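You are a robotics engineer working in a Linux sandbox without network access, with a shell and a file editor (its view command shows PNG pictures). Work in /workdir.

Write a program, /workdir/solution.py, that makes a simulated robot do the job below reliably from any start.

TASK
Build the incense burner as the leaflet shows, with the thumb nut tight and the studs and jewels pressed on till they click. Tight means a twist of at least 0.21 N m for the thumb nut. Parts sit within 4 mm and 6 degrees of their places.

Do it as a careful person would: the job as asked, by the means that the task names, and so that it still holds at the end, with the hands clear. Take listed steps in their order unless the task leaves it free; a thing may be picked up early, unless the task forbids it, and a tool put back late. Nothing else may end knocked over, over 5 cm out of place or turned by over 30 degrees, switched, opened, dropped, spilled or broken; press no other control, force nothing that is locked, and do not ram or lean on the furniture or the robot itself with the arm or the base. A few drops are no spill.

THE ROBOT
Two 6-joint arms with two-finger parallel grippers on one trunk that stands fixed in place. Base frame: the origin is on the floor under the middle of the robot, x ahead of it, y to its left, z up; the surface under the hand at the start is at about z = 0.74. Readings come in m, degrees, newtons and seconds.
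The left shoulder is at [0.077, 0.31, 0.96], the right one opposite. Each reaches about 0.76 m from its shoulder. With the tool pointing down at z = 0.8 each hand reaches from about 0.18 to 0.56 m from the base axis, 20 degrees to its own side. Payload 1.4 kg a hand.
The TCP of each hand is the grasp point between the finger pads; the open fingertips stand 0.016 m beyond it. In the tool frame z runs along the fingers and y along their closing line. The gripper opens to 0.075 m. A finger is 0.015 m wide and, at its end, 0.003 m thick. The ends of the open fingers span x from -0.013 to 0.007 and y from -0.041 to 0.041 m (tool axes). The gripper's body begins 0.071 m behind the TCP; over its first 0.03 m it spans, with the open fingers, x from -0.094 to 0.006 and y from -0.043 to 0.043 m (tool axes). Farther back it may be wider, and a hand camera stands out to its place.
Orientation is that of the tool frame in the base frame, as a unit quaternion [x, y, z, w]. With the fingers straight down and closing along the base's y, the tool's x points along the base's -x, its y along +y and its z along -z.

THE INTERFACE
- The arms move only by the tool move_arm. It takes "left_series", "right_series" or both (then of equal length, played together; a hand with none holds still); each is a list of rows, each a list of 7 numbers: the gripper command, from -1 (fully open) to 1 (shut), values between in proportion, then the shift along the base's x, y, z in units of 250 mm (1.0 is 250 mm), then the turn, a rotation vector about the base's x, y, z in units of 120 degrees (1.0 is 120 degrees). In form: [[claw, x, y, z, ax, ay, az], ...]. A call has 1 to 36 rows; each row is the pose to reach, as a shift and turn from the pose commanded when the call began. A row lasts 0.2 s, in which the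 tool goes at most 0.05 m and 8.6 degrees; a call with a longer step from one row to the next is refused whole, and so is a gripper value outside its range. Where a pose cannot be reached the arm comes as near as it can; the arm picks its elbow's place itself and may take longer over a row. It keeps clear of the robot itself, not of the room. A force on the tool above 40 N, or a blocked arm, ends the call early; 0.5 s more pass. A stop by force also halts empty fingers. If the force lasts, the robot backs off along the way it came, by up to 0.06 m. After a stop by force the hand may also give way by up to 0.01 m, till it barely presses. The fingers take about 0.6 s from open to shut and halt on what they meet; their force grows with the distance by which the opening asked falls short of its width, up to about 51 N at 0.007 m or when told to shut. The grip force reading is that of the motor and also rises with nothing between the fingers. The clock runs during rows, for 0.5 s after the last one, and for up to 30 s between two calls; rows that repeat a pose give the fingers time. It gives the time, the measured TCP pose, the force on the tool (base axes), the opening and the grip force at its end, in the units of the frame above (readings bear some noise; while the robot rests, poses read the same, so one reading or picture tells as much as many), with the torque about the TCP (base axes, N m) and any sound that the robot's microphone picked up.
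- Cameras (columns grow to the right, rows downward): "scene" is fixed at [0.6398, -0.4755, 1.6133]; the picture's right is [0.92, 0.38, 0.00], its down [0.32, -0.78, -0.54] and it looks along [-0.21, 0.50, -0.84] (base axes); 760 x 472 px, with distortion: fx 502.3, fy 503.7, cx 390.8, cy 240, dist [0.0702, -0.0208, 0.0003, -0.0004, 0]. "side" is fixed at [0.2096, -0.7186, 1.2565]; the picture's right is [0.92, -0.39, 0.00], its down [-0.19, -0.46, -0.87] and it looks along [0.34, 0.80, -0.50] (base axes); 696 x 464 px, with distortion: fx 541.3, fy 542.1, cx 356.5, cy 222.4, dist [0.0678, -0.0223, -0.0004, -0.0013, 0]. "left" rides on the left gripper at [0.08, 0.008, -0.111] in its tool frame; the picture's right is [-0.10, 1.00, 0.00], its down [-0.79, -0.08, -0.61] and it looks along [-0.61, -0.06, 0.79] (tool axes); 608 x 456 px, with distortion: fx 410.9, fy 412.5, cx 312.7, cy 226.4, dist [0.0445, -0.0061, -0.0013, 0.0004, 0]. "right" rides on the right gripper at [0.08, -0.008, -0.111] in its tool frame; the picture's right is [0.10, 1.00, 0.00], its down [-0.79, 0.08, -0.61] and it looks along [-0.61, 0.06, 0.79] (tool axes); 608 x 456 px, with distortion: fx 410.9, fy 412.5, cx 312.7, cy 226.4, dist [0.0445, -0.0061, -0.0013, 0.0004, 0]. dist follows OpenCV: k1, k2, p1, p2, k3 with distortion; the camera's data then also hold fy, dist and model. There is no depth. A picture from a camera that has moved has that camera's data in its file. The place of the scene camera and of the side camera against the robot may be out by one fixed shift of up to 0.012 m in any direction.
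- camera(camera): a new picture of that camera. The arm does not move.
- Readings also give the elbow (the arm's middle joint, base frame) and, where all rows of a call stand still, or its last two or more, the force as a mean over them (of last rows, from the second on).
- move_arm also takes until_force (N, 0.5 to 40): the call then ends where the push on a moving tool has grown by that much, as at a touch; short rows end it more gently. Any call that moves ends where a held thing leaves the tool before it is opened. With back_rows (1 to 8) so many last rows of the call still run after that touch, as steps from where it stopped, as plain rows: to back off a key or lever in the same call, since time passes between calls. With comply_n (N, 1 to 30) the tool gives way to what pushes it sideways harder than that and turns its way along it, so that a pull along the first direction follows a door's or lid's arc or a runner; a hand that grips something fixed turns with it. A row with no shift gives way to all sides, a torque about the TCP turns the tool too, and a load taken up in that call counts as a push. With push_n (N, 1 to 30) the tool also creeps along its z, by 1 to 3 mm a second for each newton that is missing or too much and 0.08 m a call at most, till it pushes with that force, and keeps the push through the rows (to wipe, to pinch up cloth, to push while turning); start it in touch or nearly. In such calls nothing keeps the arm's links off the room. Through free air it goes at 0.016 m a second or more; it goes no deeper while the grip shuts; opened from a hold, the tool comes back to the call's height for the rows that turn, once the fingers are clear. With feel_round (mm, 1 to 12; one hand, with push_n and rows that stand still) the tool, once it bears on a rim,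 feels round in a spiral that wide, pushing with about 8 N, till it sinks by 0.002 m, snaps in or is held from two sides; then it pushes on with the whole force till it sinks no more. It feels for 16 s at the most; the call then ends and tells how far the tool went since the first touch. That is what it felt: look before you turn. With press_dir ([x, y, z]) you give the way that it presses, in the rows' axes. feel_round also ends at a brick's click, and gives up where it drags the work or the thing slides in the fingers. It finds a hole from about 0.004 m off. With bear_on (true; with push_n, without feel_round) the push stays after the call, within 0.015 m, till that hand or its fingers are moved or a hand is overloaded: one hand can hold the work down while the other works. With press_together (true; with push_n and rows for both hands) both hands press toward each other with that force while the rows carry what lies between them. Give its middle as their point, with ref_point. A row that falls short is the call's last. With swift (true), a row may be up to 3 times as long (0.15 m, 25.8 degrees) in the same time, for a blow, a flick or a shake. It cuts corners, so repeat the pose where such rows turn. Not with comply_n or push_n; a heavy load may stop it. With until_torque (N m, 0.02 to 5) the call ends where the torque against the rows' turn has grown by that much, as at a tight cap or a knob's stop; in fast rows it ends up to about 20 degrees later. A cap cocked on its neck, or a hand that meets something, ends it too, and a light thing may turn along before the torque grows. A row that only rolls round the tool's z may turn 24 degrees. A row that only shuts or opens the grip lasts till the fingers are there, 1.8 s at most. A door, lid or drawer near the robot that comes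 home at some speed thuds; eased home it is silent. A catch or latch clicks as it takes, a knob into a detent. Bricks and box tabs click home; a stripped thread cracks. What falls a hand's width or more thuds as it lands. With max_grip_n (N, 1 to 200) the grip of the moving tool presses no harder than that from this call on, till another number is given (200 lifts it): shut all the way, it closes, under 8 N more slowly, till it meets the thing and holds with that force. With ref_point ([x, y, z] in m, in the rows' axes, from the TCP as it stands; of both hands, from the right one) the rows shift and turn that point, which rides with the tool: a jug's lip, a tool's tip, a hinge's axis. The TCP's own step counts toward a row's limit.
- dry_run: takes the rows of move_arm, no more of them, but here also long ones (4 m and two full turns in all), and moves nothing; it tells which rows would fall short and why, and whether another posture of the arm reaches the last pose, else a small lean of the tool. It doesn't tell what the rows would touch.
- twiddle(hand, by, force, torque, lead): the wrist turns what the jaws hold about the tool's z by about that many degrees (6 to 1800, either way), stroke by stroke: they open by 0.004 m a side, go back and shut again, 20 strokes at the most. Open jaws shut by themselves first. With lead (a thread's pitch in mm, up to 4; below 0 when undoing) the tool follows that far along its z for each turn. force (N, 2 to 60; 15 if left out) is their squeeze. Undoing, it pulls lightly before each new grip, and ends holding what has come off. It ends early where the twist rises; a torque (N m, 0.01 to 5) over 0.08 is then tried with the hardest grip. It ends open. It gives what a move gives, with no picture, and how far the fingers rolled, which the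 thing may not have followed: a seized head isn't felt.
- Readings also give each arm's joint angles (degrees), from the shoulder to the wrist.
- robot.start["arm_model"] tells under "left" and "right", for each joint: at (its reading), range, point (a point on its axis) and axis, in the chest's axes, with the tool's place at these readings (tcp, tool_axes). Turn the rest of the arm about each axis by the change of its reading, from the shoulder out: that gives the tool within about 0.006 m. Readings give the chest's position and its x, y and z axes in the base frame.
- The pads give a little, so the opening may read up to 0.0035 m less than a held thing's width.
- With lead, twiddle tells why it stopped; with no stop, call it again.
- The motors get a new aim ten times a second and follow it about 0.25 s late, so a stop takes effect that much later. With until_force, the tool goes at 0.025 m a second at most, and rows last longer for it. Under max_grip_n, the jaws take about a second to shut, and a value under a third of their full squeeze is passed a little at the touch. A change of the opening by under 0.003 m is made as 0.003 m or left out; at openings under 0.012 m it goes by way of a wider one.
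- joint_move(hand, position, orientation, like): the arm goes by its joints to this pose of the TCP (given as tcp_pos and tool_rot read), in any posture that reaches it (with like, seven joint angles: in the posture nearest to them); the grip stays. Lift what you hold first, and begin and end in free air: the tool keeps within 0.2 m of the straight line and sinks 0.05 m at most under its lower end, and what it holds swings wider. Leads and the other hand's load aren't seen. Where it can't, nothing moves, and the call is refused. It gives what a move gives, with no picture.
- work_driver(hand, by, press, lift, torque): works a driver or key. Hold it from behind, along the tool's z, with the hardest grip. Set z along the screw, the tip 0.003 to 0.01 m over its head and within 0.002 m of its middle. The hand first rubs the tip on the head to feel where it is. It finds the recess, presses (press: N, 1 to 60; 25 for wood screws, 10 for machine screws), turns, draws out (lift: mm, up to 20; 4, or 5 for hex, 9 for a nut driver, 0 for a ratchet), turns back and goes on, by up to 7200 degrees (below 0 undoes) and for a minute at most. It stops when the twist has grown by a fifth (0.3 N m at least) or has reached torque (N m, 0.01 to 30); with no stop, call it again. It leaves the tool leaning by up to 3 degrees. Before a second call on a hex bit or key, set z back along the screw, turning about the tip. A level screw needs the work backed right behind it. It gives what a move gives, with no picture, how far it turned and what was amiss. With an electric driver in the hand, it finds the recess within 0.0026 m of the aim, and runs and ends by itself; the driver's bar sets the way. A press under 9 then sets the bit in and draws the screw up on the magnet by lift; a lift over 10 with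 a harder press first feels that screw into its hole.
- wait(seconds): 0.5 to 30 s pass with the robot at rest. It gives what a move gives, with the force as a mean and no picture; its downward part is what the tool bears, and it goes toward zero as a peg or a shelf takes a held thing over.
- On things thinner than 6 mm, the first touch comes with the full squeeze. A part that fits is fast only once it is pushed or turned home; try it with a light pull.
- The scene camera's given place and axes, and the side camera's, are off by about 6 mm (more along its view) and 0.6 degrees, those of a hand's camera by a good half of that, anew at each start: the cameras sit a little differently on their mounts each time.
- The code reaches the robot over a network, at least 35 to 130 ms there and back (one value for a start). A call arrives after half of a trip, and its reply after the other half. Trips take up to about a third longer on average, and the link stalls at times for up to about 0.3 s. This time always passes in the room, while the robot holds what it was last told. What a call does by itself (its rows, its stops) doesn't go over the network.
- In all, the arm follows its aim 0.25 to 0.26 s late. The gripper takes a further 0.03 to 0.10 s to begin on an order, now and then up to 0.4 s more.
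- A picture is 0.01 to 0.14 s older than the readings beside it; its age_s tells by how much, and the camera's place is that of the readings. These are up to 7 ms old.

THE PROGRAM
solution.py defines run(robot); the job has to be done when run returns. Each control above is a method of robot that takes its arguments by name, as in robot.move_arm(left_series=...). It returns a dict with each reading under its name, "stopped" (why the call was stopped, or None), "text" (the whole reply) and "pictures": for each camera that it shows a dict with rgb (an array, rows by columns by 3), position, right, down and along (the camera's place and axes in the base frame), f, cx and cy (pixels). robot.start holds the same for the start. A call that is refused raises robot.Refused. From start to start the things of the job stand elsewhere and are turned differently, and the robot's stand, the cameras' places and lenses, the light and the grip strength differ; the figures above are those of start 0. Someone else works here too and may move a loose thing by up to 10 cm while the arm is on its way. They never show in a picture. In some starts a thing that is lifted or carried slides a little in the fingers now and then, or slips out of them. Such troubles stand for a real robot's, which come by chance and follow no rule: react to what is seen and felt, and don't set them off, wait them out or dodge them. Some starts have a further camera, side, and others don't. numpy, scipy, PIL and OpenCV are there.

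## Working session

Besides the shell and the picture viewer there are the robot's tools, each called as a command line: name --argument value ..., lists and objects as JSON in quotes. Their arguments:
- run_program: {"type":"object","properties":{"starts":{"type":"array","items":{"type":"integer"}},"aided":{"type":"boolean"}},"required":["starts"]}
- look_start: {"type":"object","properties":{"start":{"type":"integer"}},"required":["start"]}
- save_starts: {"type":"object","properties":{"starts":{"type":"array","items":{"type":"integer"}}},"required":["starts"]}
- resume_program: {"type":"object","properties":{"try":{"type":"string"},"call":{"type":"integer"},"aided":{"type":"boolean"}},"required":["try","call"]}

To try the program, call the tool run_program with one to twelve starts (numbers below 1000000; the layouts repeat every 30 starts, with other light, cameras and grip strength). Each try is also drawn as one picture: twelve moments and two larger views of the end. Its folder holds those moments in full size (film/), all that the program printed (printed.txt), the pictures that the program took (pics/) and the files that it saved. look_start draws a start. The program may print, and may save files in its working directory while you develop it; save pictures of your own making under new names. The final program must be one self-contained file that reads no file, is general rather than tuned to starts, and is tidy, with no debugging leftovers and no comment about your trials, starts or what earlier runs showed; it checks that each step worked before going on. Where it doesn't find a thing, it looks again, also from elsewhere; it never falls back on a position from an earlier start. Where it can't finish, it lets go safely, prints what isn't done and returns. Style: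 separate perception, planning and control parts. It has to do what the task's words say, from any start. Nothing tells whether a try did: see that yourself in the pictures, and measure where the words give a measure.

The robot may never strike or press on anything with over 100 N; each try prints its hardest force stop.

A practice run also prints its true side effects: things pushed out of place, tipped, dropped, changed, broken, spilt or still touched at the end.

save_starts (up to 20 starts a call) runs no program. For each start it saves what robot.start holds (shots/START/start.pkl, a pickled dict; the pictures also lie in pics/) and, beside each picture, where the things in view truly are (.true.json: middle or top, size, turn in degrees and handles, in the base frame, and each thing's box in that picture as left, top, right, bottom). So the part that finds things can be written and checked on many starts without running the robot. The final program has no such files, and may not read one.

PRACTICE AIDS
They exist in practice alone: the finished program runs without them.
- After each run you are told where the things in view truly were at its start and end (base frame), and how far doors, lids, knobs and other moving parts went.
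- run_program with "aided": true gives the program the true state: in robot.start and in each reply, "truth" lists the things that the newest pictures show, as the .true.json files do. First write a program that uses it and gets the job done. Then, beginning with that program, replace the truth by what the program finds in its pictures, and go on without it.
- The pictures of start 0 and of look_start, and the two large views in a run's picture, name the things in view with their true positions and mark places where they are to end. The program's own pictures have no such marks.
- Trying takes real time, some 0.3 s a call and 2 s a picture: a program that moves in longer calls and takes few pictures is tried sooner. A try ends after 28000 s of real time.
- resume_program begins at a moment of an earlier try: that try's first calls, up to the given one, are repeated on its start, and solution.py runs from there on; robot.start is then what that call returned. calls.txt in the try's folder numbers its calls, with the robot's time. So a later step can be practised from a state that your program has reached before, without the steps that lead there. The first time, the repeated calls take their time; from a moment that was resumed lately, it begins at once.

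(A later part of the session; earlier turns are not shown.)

```bash
cd /workdir && cat src/l_skills.py
```

```text
# =============================================================================
# Control: looking, picking, passing and laying down
# =============================================================================

# Postures of the left arm from which its camera sees its half of the table; the right arm's are their mirror images.
SURVEY_POSTURES = np.array([(-10, -15, 118, 77, 0, 0), (-23, -7, 111, 60, 0, 52), (0, 11, 92, 77, 0, 0),
                            (3, 23, 76, 66, 0, -27), (7, 2, 103, 60, 0, -53), (-8, 20, 81, 79, 0, -83),
                            (-36, 2, 102, 75, 0, -81)], float)


class Load:
    """What a hand holds, how, and at which reading of its gap."""

    def __init__(self, thing, grasp, gap):
        self.thing, self.gap, self.planned = thing, gap, grasp
        self.tries = self.stalls = 0

    @property
    def grasp(self):
        grasp = self.planned.spun(np.eye(4))
        grasp.tool = inverse(self.thing.local)
        return grasp


class Skills:
    def __init__(self, robot):
        self.world = World()
        self.arms = Arms(robot, self.world)
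        self.planner = Planner(self.world, Room(self.world))
        self.loads = {}
        self.ways_out = {}  # for a hand that is at work: the way it came, from what posture, and with what gap
        self.lost_at, self.foot_astray = np.array([0.4, 0.0, TABLE_Z]), False

    def free_sides(self):
        return [side for side in SIDES if side not in self.loads]

    def go(self, side, joints):
        route = plan_route(self.planner.obstacles(side, other_joints=None), joints)
        if route is None:
            raise Setback(f'there is no clear way for the {side} arm')
        self.arms.follow(side, route)

    def go_to(self, side, pose):
        self.go(side, self.arms.joints_for(side, pose))

    def park(self, side):
        if joint_distance(self.world.hands[side].joints, PARKED) > 0.04:
            self.go(side, PARKED)

    def come_to(self, side, tool, lift, gap):
        """Goes to where the straight way to a pose begins."""
        start = self.arms.joints_for(side, moved(tool, lift))
        self.go(side, start)
        self.ways_out[side] = unit(lift), start, gap

    def back_off(self, side):
        arms, hand, (away, start, gap) = self.arms, self.world.hands[side], self.ways_out[side]
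        if arms.push[side].any():
            arms.bear(side, np.zeros(3))
        if side not in self.loads and arms.gap_asked[side] != gap:
            arms.relax(side)
            arms.set_gap(side, gap)
        height = (hand.pose_at(start) - hand.pose)[:3, 3] @ away
        if height > 5 * MM:
            straight = hand.joints_for(moved(hand.pose, away * height))
            arms.glide(side, tool_pose(side, start if straight is None else straight), 2 + int(height / 0.015))
        del self.ways_out[side]

    def survey(self):
        world, arms = self.world, self.arms
        shots = {name: arms.picture(name, data) for name, data in arms.robot.start['pictures'].items()}
        for side in SIDES:
            first = shots.pop(side)
            arms.gap_asked[side] = 35 * MM
            arms.follow(side, [PARKED])
            second = arms.picture(side)
            world.add_camera(first, find_mount([(p, p.finger_gap) for p in (first, second)], first.mount))
            arms.set_gap(side, 5 * MM)
        for name, picture in shots.items():
            world.add_camera(picture)
        self.scan('scene')
        for side, sign in SIDES.items():
            for posture in SURVEY_POSTURES:
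                arms.follow(side, [posture * [sign, 1, 1, 1, sign, sign]])
                self.scan(side)
            arms.follow(side, [PARKED])
        if not world.named('foot'):
            self.search('foot')
        world.foot = world.named('foot')[0]

    def scan(self, name):
        picture = self.arms.picture(name)
        self.world.detect(picture)
        self.world.map_table(picture)
        self.planner.room = Room(self.world)
        return picture

    def view(self, point):
        """Brings a free hand's camera near a point; gives that hand, or None."""
        option = self.planner.viewpoint(point, self.free_sides())
        if not option:
            return None
        self.park(OTHER[option.side])
        self.arms.gap_asked[option.side] = FULL_GAP
        self.go_to(option.side, option.tool)
        return option.side

    def search(self, name, seats=()):
        """Looks from where something was last lost outward, until a part of this kind shows on the table or a seat."""
        world = self.world
        points = [p for p in world.cells[6::14, 4::18].reshape(-1, 3) if self.planner.room.holds(p[0] - 0.05, p[1], -0.1)]
        points.sort(key=lambda p: norm(p - self.lost_at))
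        for point in [self.lost_at] + [seat.pose[:3, 3] for seat in seats] + points:
            side = self.view(point)
            picture = side and self.scan(side)
            if any(world.is_loose(thing) and thing.evidence > 2 for thing in world.named(name)):
                return
            if picture and seats and world.track_foot(picture) and any(world.shows_on(picture, seat) for seat in seats):
                return
        raise Setback(f'no further {name} is to be seen')

    def inspect(self, side, thing):
        """Makes sure that a part which was let go on the work is there, if need be from other sides."""
        for attempt in range(3):
            if side is not None and self.world.track(self.confirm_foot(side), thing):
                return
            self.planner.unrest += attempt
            side = self.view(thing.middle) if attempt < 2 else None
        self.world.fallen.add(thing.name)
        self.lose(thing)
        raise Setback(f'the {thing.name} is not on its seat')

    def look(self, side, *things):
        picture = self.arms.picture(side)
        return [self.world.track(picture, thing) for thing in things]

    def lose(self, thing):
        self.lost_at = np.append(thing.middle[:2], TABLE_Z)
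        if thing is self.world.foot:
            self.world.lay(thing, thing.pose, 5, 5)
            self.foot_astray = True
        else:
            for each in self.world.riders(thing):
                self.world.forget(each)

    def has_slipped(self, side):
        gap = self.loads[side].gap
        return abs(self.world.hands[side].gap - gap) > min(0.6 * gap, 5 * MM)

    def book_slip(self, side):
        thing = self.loads.pop(side).thing
        self.world.fallen.add(thing.name)
        self.lose(thing)

    def find_foot(self):
        """Looks for the foot from above with each hand in turn, and with the fixed cameras."""
        world = self.world
        for side, turn in itertools.product(SIDES, (0, 25, -25)):
            self.park(OTHER[side])
            if side not in self.loads:
                self.arms.gap_asked[side] = 5 * MM if turn else FULL_GAP
            toward = np.clip(heading(world.foot.middle - arm_base(side)), -50, 50)
            self.go(side, PARKED + [toward, 0, 0, 0, 0, turn])
            if any(world.find_foot(self.arms.picture(name)) for name in [side] + world.fixed_cameras()):
                self.foot_astray = False
                return
        raise Setback('the foot is not to be seen')

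    def confirm_foot(self, side):
        """Makes sure that the foot is where it should be, as far as this hand's camera or a fixed one can tell."""
        world, picture = self.world, self.arms.picture(side)
        if world.track_foot(picture):
            return picture
        overviews = [self.arms.picture(name) for name in world.fixed_cameras()]
        telling = list(filter(world.track_foot, overviews))
        if side in self.loads and self.loads[side].thing.shape.size > 50 * MM:
            for overview in telling:
                world.track(overview, self.loads[side].thing)
        if telling:
            return picture
        if not any(map(world.find_foot, overviews)):
            glimpse = world.fit(picture, world.foot)
            if glimpse is None or glimpse.count < 40:
                return picture
            self.foot_astray = True
        raise Setback('the foot is not where it was')

    def confirm(self, side, thing):
        """Makes sure that a thing is where it should be; if not, books what the picture shows instead."""
        world = self.world
        if thing is world.foot:
            return self.confirm_foot(side)
        picture = self.arms.picture(side)
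        if world.is_loose(thing):
            world.track(picture, world.foot)
        if world.track(picture, thing):
            return picture
        if world.is_loose(thing):
            self.lose(thing)
            world.detect(picture)
        raise Setback(f'the {thing.name} is not where it was')

    def close_on(self, side, thing, grasp, lift):
        """Brings the open fingers round a thing and shuts them; if the gap is wrong, once more higher or lower."""
        world, arms, hand, away = self.world, self.arms, self.world.hands[side], unit(lift)
        loose = world.is_loose(thing)
        arms.gap_asked[side] = grasp.opened(14 * MM)
        self.come_to(side, thing.pose @ grasp.tool, lift, arms.gap_asked[side])
        picture = self.confirm(side, thing)
        if loose and world.lies_otherwise(picture, thing):
            raise Setback(f'the {thing.name} lies another way round')
        if loose and not self.planner.can_take(thing, side, grasp):
            raise Setback(f'the {thing.name} cannot be taken as planned')
        arms.nudge(side, moved(thing.pose @ grasp.tool, away * 10 * MM))
        self.confirm(side, thing)
        arms.settle(side, moved(thing.pose @ grasp.tool, away * 10 * MM), away, 3 * MM, 8 * MM)
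        for _ in range(2):
            arms.settle(side, thing.pose @ grasp.tool, away, 1.8 * MM, 1 * MM)
            if norm((thing.pose @ grasp.tool - hand.pose)[:3, 3]) > 5 * MM:
                break
            arms.set_gap(side, FULL_GAP if grasp.inside else 0.0)
            excess = hand.gap - grasp.width
            if abs(excess) < 4 * MM and hand.gap > 1.2 * MM:
                return
            if not loose or grasp.inside:
                break
            self.open_up(side)
            thing.local = moved(thing.local, UP * math.copysign(2.5 * MM, excess))
        if loose:
            world.lay(thing, thing.pose, 4, 20)
        self.foot_astray |= thing is world.foot
        raise Setback(f'the {thing.name} is not in the fingers')

    def take(self, side, thing, grasp, lift):
        hand = self.world.hands[side]
        self.close_on(side, thing, grasp, lift)
        self.world.seize(thing, hand, grasp.tool)
        self.loads[side] = Load(thing, grasp, hand.gap)

    def pick(self, side, thing, grasp):
        self.park(OTHER[side])
        self.take(side, thing, grasp, along_pads(thing.pose @ grasp.tool, UP) * pick_rise(thing))
        self.look(side, thing)
        way_out, down = self.ways_out[side], self.world.hands[side].pose
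        self.back_off(side)
        if not self.world.holds(self.arms.picture(side), thing):
            self.ways_out[side] = way_out
            self.book_slip(side)
            self.arms.nudge(side, down)
            raise Setback(f'the {thing.name} has not come along')

    def press(self, side, thing, seat):
        """Presses a part ever harder until it clicks, and then opens the fingers while they still bear on it."""
        arms = self.arms
        with contextlib.suppress(Setback):
            for force in np.linspace(14, seat.force, 5):
                if thing not in self.world.clicked:
                    arms.bear(side, seat.push(force), moved(arms.aim[side], -seat.away * MM))
        self.world.touched(side)
        arms.bear(side, seat.push(4))
        if thing in self.world.clicked:
            self.open_up(side)

    def open_up(self, side):
        self.arms.set_gap(side, self.ways_out[side][2])

    def let_go(self, side, onto):
        self.world.belief.attach(self.loads.pop(side).thing, onto)

    def pass_over(self, side, meeting):
        load, taker = self.loads[side], OTHER[side]
        thing = load.thing
        self.go_to(side, meeting.giving)
        self.look(side, thing)
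        load.tries += 1
        away = thing.pose[:3, :3] @ load.planned.away
        clear = self.arms.joints_for(side, moved(self.world.hands[side].pose, away * HOVER))
        self.take(taker, thing, meeting.grasp, thing.pose[:3, :3] @ meeting.grasp.away * HOVER)
        self.ways_out[side] = away, clear, load.planned.opened(6 * MM)
        del self.loads[side], self.ways_out[taker]
        self.back_off(side)
        self.look(taker, thing)
        self.park(side)

    def lay_down(self, side, setting):
        load = self.loads[side]
        self.park(OTHER[side])
        self.come_to(side, setting.tool, setting.lift, load.grasp.opened(10 * MM))
        goal = setting.tool @ load.thing.local
        for height in (4 * MM, -3 * MM, -3 * MM):
            if (load.thing.pose - goal)[2, 3] > 1.5 * MM:
                self.look(side, load.thing)
                self.arms.nudge(side, moved(goal @ load.grasp.tool, UP * height))
        if (load.thing.pose - goal)[2, 3] > (4 + 2 * load.stalls) * MM:
            load.stalls += 1
            raise Setback(f'the {load.thing.name} does not get down to the table')
        self.let_go(side, None)
        self.world.lay(load.thing, load.thing.pose, 3, 3)
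        self.back_off(side)
        self.confirm(side, load.thing)

    def recover(self):
        """After a setback: books what has slipped out of the fingers, and brings the hands into free air."""
        for side, load in list(self.loads.items()):
            if load.thing in self.world.clicked:
                self.let_go(side, self.world.foot)
            elif self.has_slipped(side):
                self.book_slip(side)
        for side in list(self.ways_out):
            self.back_off(side)
        if self.foot_astray:
            self.find_foot()
```

```bash
cd /workdir && cat src/m_fitting.py src/n_job.py
```

```text
# =============================================================================
# Control: fitting a part on its seat
# =============================================================================


class Fitting:
    """Sets a held part on its seat: aims by eye, feels for the way in, and lowers it."""

    ATTEMPTS = 7
    TRIES_PER_GRIP = 1
    AIM = 0.6 * MM
    rest_height = 0.0

    def __init__(self, skills, side, seat, setting):
        self.skills, self.side, self.seat, self.setting = skills, side, seat, setting
        self.world, self.arms = skills.world, skills.arms
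        self.load = skills.loads[side]
        self.thing = self.load.thing

    def tool_at(self, height, beside=(0, 0)):
        return self.seat.pose @ shift(*beside, height) @ self.setting.spin @ self.load.grasp.tool

    @property
    def height(self):
        return self.seat.error(self.thing)[2]

    def look(self):
        return self.world.track(self.skills.confirm_foot(self.side), self.thing)

    def hover(self, above_gate, tolerance, beside=(0, 0)):
        self.arms.settle(self.side, self.tool_at(self.seat.gate + above_gate, beside), self.seat.away, tolerance, 1.8 * MM)

    def sink(self, depth):
        self.arms.glide(self.side, moved(self.arms.aim[self.side], -self.seat.away * depth), 4)
        self.world.touched(self.side)

    def touch_down(self):
        self.sink(9 * MM)

    def bear_down(self):
        self.sink(9 * MM)

    def lift_off(self):
        self.sink(-18 * MM)

    def rub(self, width, rows=24):
        """Swings the aim across the seat's axis, ever wider and in ever new directions."""
        aim, first = self.arms.aim[self.side], self.skills.planner.random.uniform(0, 360)
        swings = [(self.seat.pose @ turn_z(first + 17 * row))[:3, 0] * width * (0.4 + 0.6 * row / rows)
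                  * math.sin(row * math.pi / 2) for row in range(1, rows + 1)]
        self.arms.send(self.side, [moved(aim, swing) for swing in swings])

    def bears_on_gate(self):
        """Books that the part rests beside its way in, which tells how deep it lies in the fingers."""
        self.world.doubt_hold(self.thing)
        self.world.rests_at(self.thing, self.seat.base, self.seat.local @ shift(z=self.seat.gate))

    def is_in(self):
        return self.height < self.seat.gate - min(5 * MM, 0.3 * self.seat.gate)

    def enter(self):
        """Tries where the way in is seen, and then round about that place."""
        for attempt in range(self.ATTEMPTS):
            self.hover(5 * MM, 2.5 * MM)
            self.look()
            self.hover(3 * MM, self.AIM, turn_z(144 * attempt)[:2, 0] * 1.3 * MM * (attempt > 1))
            self.touch_down()
            if not self.is_in():
                self.rub((4 + attempt % 3) * MM)
            self.bear_down()
            self.look()
            if self.is_in():
                return
            self.bears_on_gate()
            self.lift_off()
        raise Setback(f'the {self.thing.name} does not find its way in')

    def drive_home(self):
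        if self.height > 12 * MM:
            self.arms.nudge(self.side, self.tool_at(6 * MM))
            self.world.touched(self.side)
            self.look()
        for attempt in range(4):
            if self.height > 0.8 * MM:
                self.arms.nudge(self.side, self.tool_at(-3 * MM))
                self.world.touched(self.side)
                self.look()
            if self.height < (2.5 + attempt) * MM:
                return
            self.rub(4 * MM, 12)
        raise Setback(f'the {self.thing.name} does not go down')

    def book_rest(self):
        """Takes the part to have dropped square onto its seat from where it was let go."""
        seat, thing = self.seat, self.thing
        error = seat.error(thing)
        x, y = np.clip(error[:2], -seat.play, seat.play)
        rest = thing.shape.alike(seat.local @ shift(x, y, self.rest_height) @ turn_z(math.degrees(error[5])), thing.local)
        across = min(0.7 * seat.play / MM, 2.2)
        sigmas = spread([across, across, 0.4 + 0.25 * self.rest_height / MM], [0.4, 0.4, 2.5])
        self.world.belief.reset(thing, seat.base, rest, np.diag(sigmas ** 2))

    def run(self):
        self.skills.park(OTHER[self.side])
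        self.skills.come_to(self.side, self.setting.tool, self.setting.lift, self.load.grasp.opened(8 * MM))
        self.look()
        self.load.tries += 1
        self.enter()
        self.drive_home()
        self.skills.let_go(self.side, self.seat.base)
        self.book_rest()
        self.world.touched(self.side)
        self.skills.back_off(self.side)
        self.skills.inspect(self.side, self.thing)


class Placing(Fitting):
    """For parts that lie loose in their seats: centres them by eye just over it, and lets go without pressing."""

    def enter(self):
        self.hover(5 * MM, 2 * MM)
        self.look()

    def drive_home(self):
        for _ in range(3):
            self.arms.settle(self.side, self.tool_at(2 * MM), UP, self.AIM, 1.2 * MM)
            self.look()
            if self.height < 4 * MM and norm(self.seat.error(self.thing)[:2]) < 1.2 * MM:
                self.skills.open_up(self.side)
                return
        self.world.touched(self.side)
        raise Setback(f'the {self.thing.name} does not get to the middle of its seat')


class FineFitting(Fitting):
    """For small parts, which are brought down with a measured push."""

    LEAST_DEPTH = 1.7 * MM

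    @property
    def aside(self):
        return norm(self.seat.error(self.thing)[:2])

    def bear(self, force, rise=0.0):
        self.arms.bear(self.side, self.seat.push(force), moved(self.arms.aim[self.side], self.seat.away * rise))
        self.world.touched(self.side)

    def touch_down(self):
        self.sink(8 * MM)
        self.bear(3, 4 * MM)

    def bear_down(self):
        self.bear(7, -2 * MM)

    def lift_off(self):
        self.bear(0)
        self.sink(-9 * MM)

    def is_in(self):
        return -3 * MM < self.height < self.seat.gate - self.LEAST_DEPTH and self.aside < 5.5 * MM

    def bears_on_gate(self):
        if self.aside < 8.5 * MM and abs(self.height - self.seat.gate) < 5 * MM:
            super().bears_on_gate()

    def feel_depth(self):
        """Touches down beside the way in, to learn how deep the part lies in the fingers."""
        self.hover(3 * MM, 1.2 * MM, (0, -5.5 * MM))
        self.touch_down()
        self.look()
        if abs(self.height - self.seat.gate) > 5 * MM:
            raise Setback(f'the {self.thing.name} has shifted in the fingers')
        self.bears_on_gate()
        self.lift_off()


class PressFitting(FineFitting):
    """Presses a part on till it clicks."""

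    def is_in(self):
        return self.thing in self.world.clicked or super().is_in()

    def drive_home(self):
        """A part that has not clicked, or has slipped out of the fingers, may still stand part way on."""
        entered = self.height
        self.skills.press(self.side, self.thing, self.seat)
        if self.thing in self.world.clicked:
            return
        if self.skills.has_slipped(self.side):
            self.rest_height = max(0.0, entered)
        elif self.look() and self.is_in() and self.aside < 2.5 * MM:
            self.rest_height = max(0.0, self.height)
        else:
            raise Setback(f'the {self.thing.name} has missed its seat')


class JewelFitting(PressFitting):
    """A jewel's bore drops well over its peg; one that is only a little lower hangs on the peg's edge."""

    LEAST_DEPTH = 3.1 * MM


class StudFitting(PressFitting):
    """A stud has come through two hands, so its place in the fingers is less sure, and a new grip is dear."""

    TRIES_PER_GRIP = 3

    def enter(self):
        self.feel_depth()
        super().enter()


class ScrewFitting(FineFitting):
    """Sets the thumb nut on the rod and turns it until the thread has it."""

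    LEAST_DEPTH = 3.7 * MM
    rest_height = 5.5 * MM

    def enter(self):
        self.arms.turn(self.side, self.seat.pose, Tightening.HALF_STROKE)
        self.setting.spin = SHAPES['nut'].alike(np.eye(4), inverse(self.seat.pose) @ self.thing.pose)
        self.look()
        self.feel_depth()
        super().enter()

    def drive_home(self):
        with contextlib.suppress(Setback):
            self.arms.turn(self.side, self.seat.pose, -2 * Tightening.HALF_STROKE)
        self.bear(0)


class Reworking:
    """Takes hold of a part that sits on the work already."""

    def __init__(self, skills, thing, seat):
        self.skills, self.world, self.arms, self.thing, self.seat = skills, skills.world, skills.arms, thing, seat
        planner = skills.planner
        self.station = cheapest(
            planner.station(planner.obstacles(side, [thing]), seat, grasp, 10 * MM).then(grasp.cost, side=side, grasp=grasp)
            for side in SIDES for grasp in GRASPS[thing.name] if grasp.seats)
        if not self.station:
            raise Setback(f'no hand reaches the {thing.name}')
        self.side, self.grasp = self.station.side, self.station.grasp
        self.hand = self.world.hands[self.side]
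        skills.park(OTHER[self.side])

    @property
    def hold(self):
        spin = self.thing.shape.alike(np.eye(4), inverse(self.thing.pose) @ self.seat.pose @ self.station.spin)
        return self.side, self.thing, self.grasp.spun(spin), self.station.lift


class Lifting(Reworking):
    """Takes a part that sits amiss off its seat again."""

    def run(self):
        self.skills.take(*self.hold)
        self.skills.back_off(self.side)


class Pressing(Reworking):
    """Presses home a stud or a jewel that has not clicked, or has come undone again."""

    def run(self):
        skills, sinking = self.skills, np.append(self.seat.local[:3, 2] * self.seat.error(self.thing)[2], np.zeros(3))
        skills.inspect(self.side, self.thing)
        skills.park(OTHER[self.side])
        skills.close_on(*self.hold)
        skills.press(self.side, self.thing, self.seat)
        self.world.belief.loosen(self.thing, np.outer(sinking, sinking) / 4)
        skills.back_off(self.side)


class Twisting(Reworking):
    """Turns a part that sits on the rod, bearing on it so that the foot does not turn along."""

    def bear(self, force):
        self.arms.bear(self.side, self.seat.push(force))

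    def turn(self, angle, **options):
        self.arms.turn(self.side, self.seat.pose, angle, **options)

    def look(self):
        self.world.touched(self.side)
        for thing in self.world.landmarks():
            self.world.belief.loosen(thing, sliding(0, 2.5))
        return self.skills.confirm_foot(self.side)


class Tightening(Twisting):
    """Runs the thumb nut down stroke by stroke, and tightens it."""

    HALF_STROKE = 90
    STROKES = 22
    TOUCHING_TWIST, FINAL_TWIST = 0.12, 0.44
    LIGHT_PUSH = 6.0

    @property
    def twist(self):
        return self.arms.reply[f'{self.side}_wrist_torque'][2]

    def grip(self):
        """Winds the open hand back and takes hold of the nut."""
        nut = self.thing
        self.turn(self.HALF_STROKE + self.hand.joints[5])
        self.world.belief.loosen(nut, np.diag(spread([0, 0, 0.6], 0) ** 2))
        self.world.track(self.look(), nut)
        upright = self.seat.pose @ shift(z=self.seat.error(nut)[2])
        tool = nut.shape.alike(upright, self.hand.pose @ inverse(self.grasp.tool)) @ self.grasp.tool
        self.arms.settle(self.side, tool, UP, 1.5 * MM, 1.8 * MM)
        self.arms.set_gap(self.side, 0.0)
        if abs(self.hand.gap - self.grasp.width) > 4 * MM:
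            raise Setback('the nut is not in the fingers')

    def quick_stroke(self):
        """Tells whether the nut has met the washer."""
        self.bear(self.LIGHT_PUSH)
        try:
            self.turn(-2 * self.HALF_STROKE, until_torque=self.TOUCHING_TWIST)
        except Setback:
            return True
        self.bear(0)
        return False

    def firm_stroke(self):
        """Turns on in small steps; tells whether the twist has come up to the final one."""
        self.bear(self.seat.force)
        turned = 0.0
        while self.twist < self.FINAL_TWIST and turned < 2 * self.HALF_STROKE:
            step = 3.5 if self.twist > 0.18 else 6.5
            self.turn(-step)
            turned += step
        tight = self.twist >= self.FINAL_TWIST
        self.turn(5)
        self.bear(0)
        return tight

    def run(self):
        arms, side, opened = self.arms, self.side, self.grasp.opened(12 * MM)
        arms.gap_asked[side] = opened
        self.skills.come_to(side, self.station.tool, self.station.lift, opened)
        stages = [self.quick_stroke, self.firm_stroke]
        for _ in range(self.STROKES):
            self.grip()
            if stages[0]():
                del stages[0]
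            arms.set_gap(side, opened)
            if not stages:
                self.look()
                self.skills.back_off(side)
                self.look()
                return
        raise Setback('the nut does not get tight')


class Squaring(Twisting):
    """Turns the capital, which the nut drags round within its play, back into line with the foot."""

    NEAR_ENOUGH = 1.5

    @property
    def askew(self):
        return math.degrees(self.seat.error(self.thing)[5])

    def run(self):
        self.look()
        self.skills.close_on(*self.hold)
        self.bear(self.seat.force)
        self.look()
        step = 0.0
        for _ in range(8):
            if abs(self.askew) > self.NEAR_ENOUGH:
                step = -math.copysign(3, self.askew)
                self.turn(step)
                self.look()
        self.turn(-step)
        self.bear(0)
        self.skills.back_off(self.side)
        self.look()


# =============================================================================
# The job
# =============================================================================

ROD_TOP, THREAD_TOP = 143.5, 164


class Step:
    """A line of the leaflet: parts of one kind go to these places on another part. Lengths are millimetres."""

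    def __init__(self, name, base, places, rise, gate, play, force=0, fitting=Fitting):
        self.name, self.base, self.places, self.fitting = name, base, places, fitting
        self.measures = rise * MM, gate * MM, play * MM, force

    def guides(self, world):
        """What a part has to be in line with: the part that it goes on and, if it lies loose there, the foot too."""
        return world.named(self.base) + [world.foot] * (self.fitting is Placing)

    def seats(self, world):
        base = world.named(self.base)[0]
        to_middle = np.mean([(guide.pose - base.pose)[:2, 3] for guide in self.guides(world)], 0) @ base.pose[:2, :2]
        return [Seat(self.name, base, shift(*to_middle) @ place, *self.measures) for place in self.places]


def on_rod(name, height, top=ROD_TOP, force=0, fitting=Fitting):
    return Step(name, 'foot', [at_mm(0, 0, height)], THREAD_TOP + 14 - height, top - height, 0.5, force, fitting)


CAPITAL, NUT = on_rod('capital', 119.7, ROD_TOP, 22), on_rod('nut', 151.7, THREAD_TOP, 22, ScrewFitting)
LEAFLET = [
    Step('stud', 'foot', [q @ STUD_SEAT for q in QUARTERS], 25, 9.9, 0.3, 32, StudFitting),
    Step('jewel', 'foot', [q @ JEWEL_SEAT for q in QUARTERS], 22, 6.4, 0.3, 32, JewelFitting),
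    on_rod('band', 44), on_rod('bead', 54), on_rod('band', 86), on_rod('neck', 96), CAPITAL,
    on_rod('washer', 145.7, THREAD_TOP), NUT,
    Step('body', 'capital', [at_mm(0, 0, 10)], 50, 16, 1.2),
    Step('liner', 'body', [at_mm(0, 0, 56.3)], 58, 8, 5.5, fitting=Placing),
    Step('grate', 'liner', [at_mm(0, 0, 3.6)], 55, 25, 3.6, fitting=Placing),
    Step('lid', 'liner', [at_mm(0, 0, 30)], 29, 6.1, 2.5, fitting=Placing),
]


class Job:
    MOVES_PER_CHORE = 30
    MOST_REWORKS = 4
    MOST_ASIDE, MOST_ASKEW = 2.3 * MM, math.radians(2.7)

    def __init__(self, robot):
        self.skills = Skills(robot)
        self.world, self.planner = self.skills.world, self.skills.planner
        self.site, self.nut_tight, self.reworks = None, False, collections.Counter()
        self.latest, self.hemmed_in, self.doubted = None, set(), set()

    def picks(self, thing):
        return [pick for pick in self.planner.picks(thing) if pick.side in self.skills.free_sides()]

    def bring(self, side, seats):
        """Gets a held part into a hand that reaches one of the seats; gives that hand, the seat and the setting."""
        skills, planner = self.skills, self.planner
        load = skills.loads[side]
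        setting = cheapest(planner.setting(load.thing, side, load.grasp, seat).then(0, seat=seat) for seat in seats)
        if setting:
            return setting.then(0, side=side)
        meeting = cheapest(planner.meeting(load.thing, side, load.grasp, seat) for seat in seats[:4] if load.tries < 5)
        if not meeting:
            return Option()
        skills.pass_over(side, meeting)
        load = skills.loads[OTHER[side]]
        return cheapest(planner.setting(load.thing, OTHER[side], load.grasp, seat).then(0, seat=seat, side=OTHER[side])
                        for seat in seats)

    def put_aside(self, side, seats=()):
        load, planner = self.skills.loads[side], self.planner
        keep_clear = [] if self.site is None else [Thing(self.world.foot.shape, self.site)]
        if load.thing is self.world.foot:
            spots = [self.site[:3, 3] * [1, 1, 0]]
            seats = seats or planner.table_seats(load.thing, spots)[:1]
        else:
            spots = planner.free_spots(load.thing, [side], keep_clear)
        setting = self.bring(side, seats) or self.bring(side, planner.table_seats(load.thing, spots))
        if not setting:
            stop = planner.makeshift(load.thing, side, load.grasp, spots)
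            setting = stop and self.bring(side, [stop.seat])
            self.world.fallen.add(load.thing.name)
        if not setting:
            raise Setback(f'there is no room to put the {load.thing.name} down')
        self.skills.lay_down(setting.side, setting)

    def move(self, option, what):
        if not option:
            raise Setback(f'the {what} cannot be taken')
        self.skills.pick(option.side, option.thing, option.grasp)
        if option.seat.base is None:
            self.put_aside(option.side, [option.seat])

    def clear_away(self, thing, *keep_clear):
        planner, picks = self.planner, self.picks(thing)
        spots = planner.free_spots(thing, [cheapest(picks).side], keep_clear, 3) if picks else []
        option = cheapest(planner.carry(picks, seat) for seat in planner.table_seats(thing, spots))
        if not option:
            self.hemmed_in.add(thing)
        self.move(option, thing.name)

    def make_room(self, thing):
        """Moves away whatever lies nearest to a part that no hand gets at."""
        self.hemmed_in.add(thing)
        gaps = {other: norm((other.middle - thing.middle)[:2]) - other.shape.size for other in self.world.things
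                if other.parent is None and other.name in GRASPS and other not in self.hemmed_in}
        if min(gaps.values(), default=math.inf) > 0.15:
            raise Setback(f'no hand gets at the {thing.name}')
        nearest = min(gaps, key=gaps.get)
        if nearest is self.world.foot:
            self.place_foot()
        else:
            self.clear_away(nearest, Thing(nearest.shape, nearest.pose), Thing(self.world.foot.shape, shift(*thing.middle)))

    def place_foot(self, spins=None):
        """Stands the foot where both arms can work on it, once the parts that lie there are out of the way."""
        planner, foot = self.planner, self.world.foot
        site = planner.site(foot, self.hemmed_in)
        if not site:
            self.hemmed_in.clear()
            raise Setback('there is no room for the foot')
        self.site = site.pose
        for thing in site.in_the_way:
            self.clear_away(thing, Thing(foot.shape, site.pose))
        seat = Seat('foot', None, foot.shape.alike(site.pose, foot.pose), 2 * HOVER, spins=spins)
        self.move(planner.carry(self.picks(foot), seat), 'foot')

    def turn_foot(self, seats):
        foot = self.world.foot
        standing, spins = foot.local, []
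        for spin in QUARTERS[1:]:
            foot.local = standing @ spin
            spins += [spin] if any(map(self.planner.reaches, seats)) else []
        foot.local = standing
        self.place_foot(spins)

    def fetch(self, name, seats):
        planner = self.planner
        things = [thing for thing in self.world.named(name) if self.world.is_loose(thing)]
        if not things:
            return self.skills.search(name, seats if name in self.world.fallen else ())
        thing, picks = min(((thing, self.picks(thing)) for thing in things), key=lambda entry: cheapest(entry[1]).cost)
        option = cheapest(planner.straight(picks, seat) for seat in seats)
        if option.cost > 2 * STRAINED:
            option = cheapest([option, planner.relay(thing, picks, seats[0]).then(-STRAINED / 2)])
        option = option or planner.righting(thing, picks).then(0, seat=seats[0])
        if option:
            return self.move(option, name)
        self.doubted ^= {name}
        if name not in self.doubted:
            return self.make_room(thing)
        self.skills.lose(thing)
        return self.skills.search(name)

    def advance(self, step, seats):
        """Makes the next move toward filling one of the seats."""
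        skills = self.skills
        for side, load in list(skills.loads.items()):
            if load.thing.name != step.name or load.tries >= step.fitting.TRIES_PER_GRIP:
                self.put_aside(side)
        if self.site is None or (step.base == 'foot' and norm((self.world.foot.pose - self.site)[:3, 3]) > 0.03):
            self.place_foot()
        handy = list(filter(self.planner.reaches, seats))
        if not handy and len(step.places) > 1:
            return self.turn_foot(seats)
        if not skills.loads:
            self.fetch(step.name, handy or seats)
        for side in list(skills.loads):
            setting = self.bring(side, handy or seats)
            if not setting:
                return self.put_aside(side)
            self.latest = skills.loads[setting.side].thing
            step.fitting(skills, setting.side, setting.seat, setting).run()
        return None

    def occupant(self, seat):
        return next((thing for thing in self.world.named(seat.name)
                     if thing.parent is seat.base and norm(seat.error(thing)[:3]) < 15 * MM), None)

    def unclicked(self):
        return [thing for step in LEAFLET if issubclass(step.fitting, PressFitting) for thing in self.world.named(step.name)
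                if thing.parent is self.world.foot and thing not in self.world.clicked]

    def rework(self, kind, seat):
        self.reworks[self.occupant(seat)] += 1
        kind(self.skills, self.occupant(seat), seat).run()

    def tighten(self, seat):
        Tightening(self.skills, self.occupant(seat), seat).run()
        self.nut_tight = True

    def sits_amiss(self, thing, step, seat):
        error = seat.error(thing)
        aside = max(norm((thing.pose - guide.pose)[:2, 3]) for guide in step.guides(self.world))
        return (max(aside, abs(error[2])) > self.MOST_ASIDE * (1 + 0.1 * self.reworks[thing])
                or norm(error[3:]) > self.MOST_ASKEW)

    def chores(self):
        """Yields what is still to be done, in the leaflet's order: words for it, a method and its arguments."""
        for step in LEAFLET:
            seats = step.seats(self.world)
            for seat, thing in zip(seats, map(self.occupant, seats)):
                if thing is not None and self.reworks[thing] < self.MOST_REWORKS:
                    if thing in self.unclicked():
                        yield f'press a {step.name} home', self.rework, (Pressing, seat)
                    elif thing is self.latest and step.base != 'foot' and self.sits_amiss(thing, step, seat):
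                        yield f'set the {step.name} right', self.rework, (Lifting, seat)
            empty = [seat for seat in seats if self.occupant(seat) is None]
            if empty:
                yield f'fit {len(empty)} more {step.name}', self.advance, (step, empty)
            if step is NUT:
                if not self.nut_tight:
                    yield 'tighten the nut', self.tighten, seats
                seat, = CAPITAL.seats(self.world)
                capital = self.occupant(seat)
                if (abs(seat.error(capital)[5]) > self.MOST_ASKEW and self.world.riders(capital) == [capital]
                        and self.reworks[capital] < self.MOST_REWORKS):
                    yield 'square up the capital', self.rework, (Squaring, seat)

    def build(self):
        """Works through the chores; after a setback it clears up and goes about the chore another way."""
        moves, setbacks, trouble = collections.Counter(), collections.Counter(), 'it takes too many moves'
        for words in iter(lambda: next(self.chores(), [None])[0], None):
            if moves[words] == self.MOVES_PER_CHORE:
                raise Setback(f'could not {words}: {trouble}')
            self.planner.unrest = min(0.1 * moves[words] + 0.4 * setbacks[words], 4.0)
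            moves[words] += 1
            try:
                self.skills.recover()
                for _, method, arguments in itertools.islice(self.chores(), 1):
                    method(*arguments)
            except Exception as setback:  # a computation that fails is one more setback
                setbacks[words] += 1
                trouble = setback

    def withdraw(self):
        """Puts down whatever is still held, and takes the hands clear of the work."""
        for _ in range(5):
            try:
                self.skills.recover()
                for side in list(self.skills.loads):
                    self.put_aside(side)
                for side in SIDES:
                    self.skills.park(side)
                return
            except Setback:
                self.planner.unrest += 0.4


def run(robot):
    job = Job(robot)
    try:
        job.skills.survey()
        job.build()
        print('The incense burner is built.', *(f'One {thing.name} has not clicked.' for thing in job.unclicked()))
    except Setback as setback:
        print(f'The incense burner is not finished from this step of the leaflet on: {setback}.')
    job.withdraw()
```

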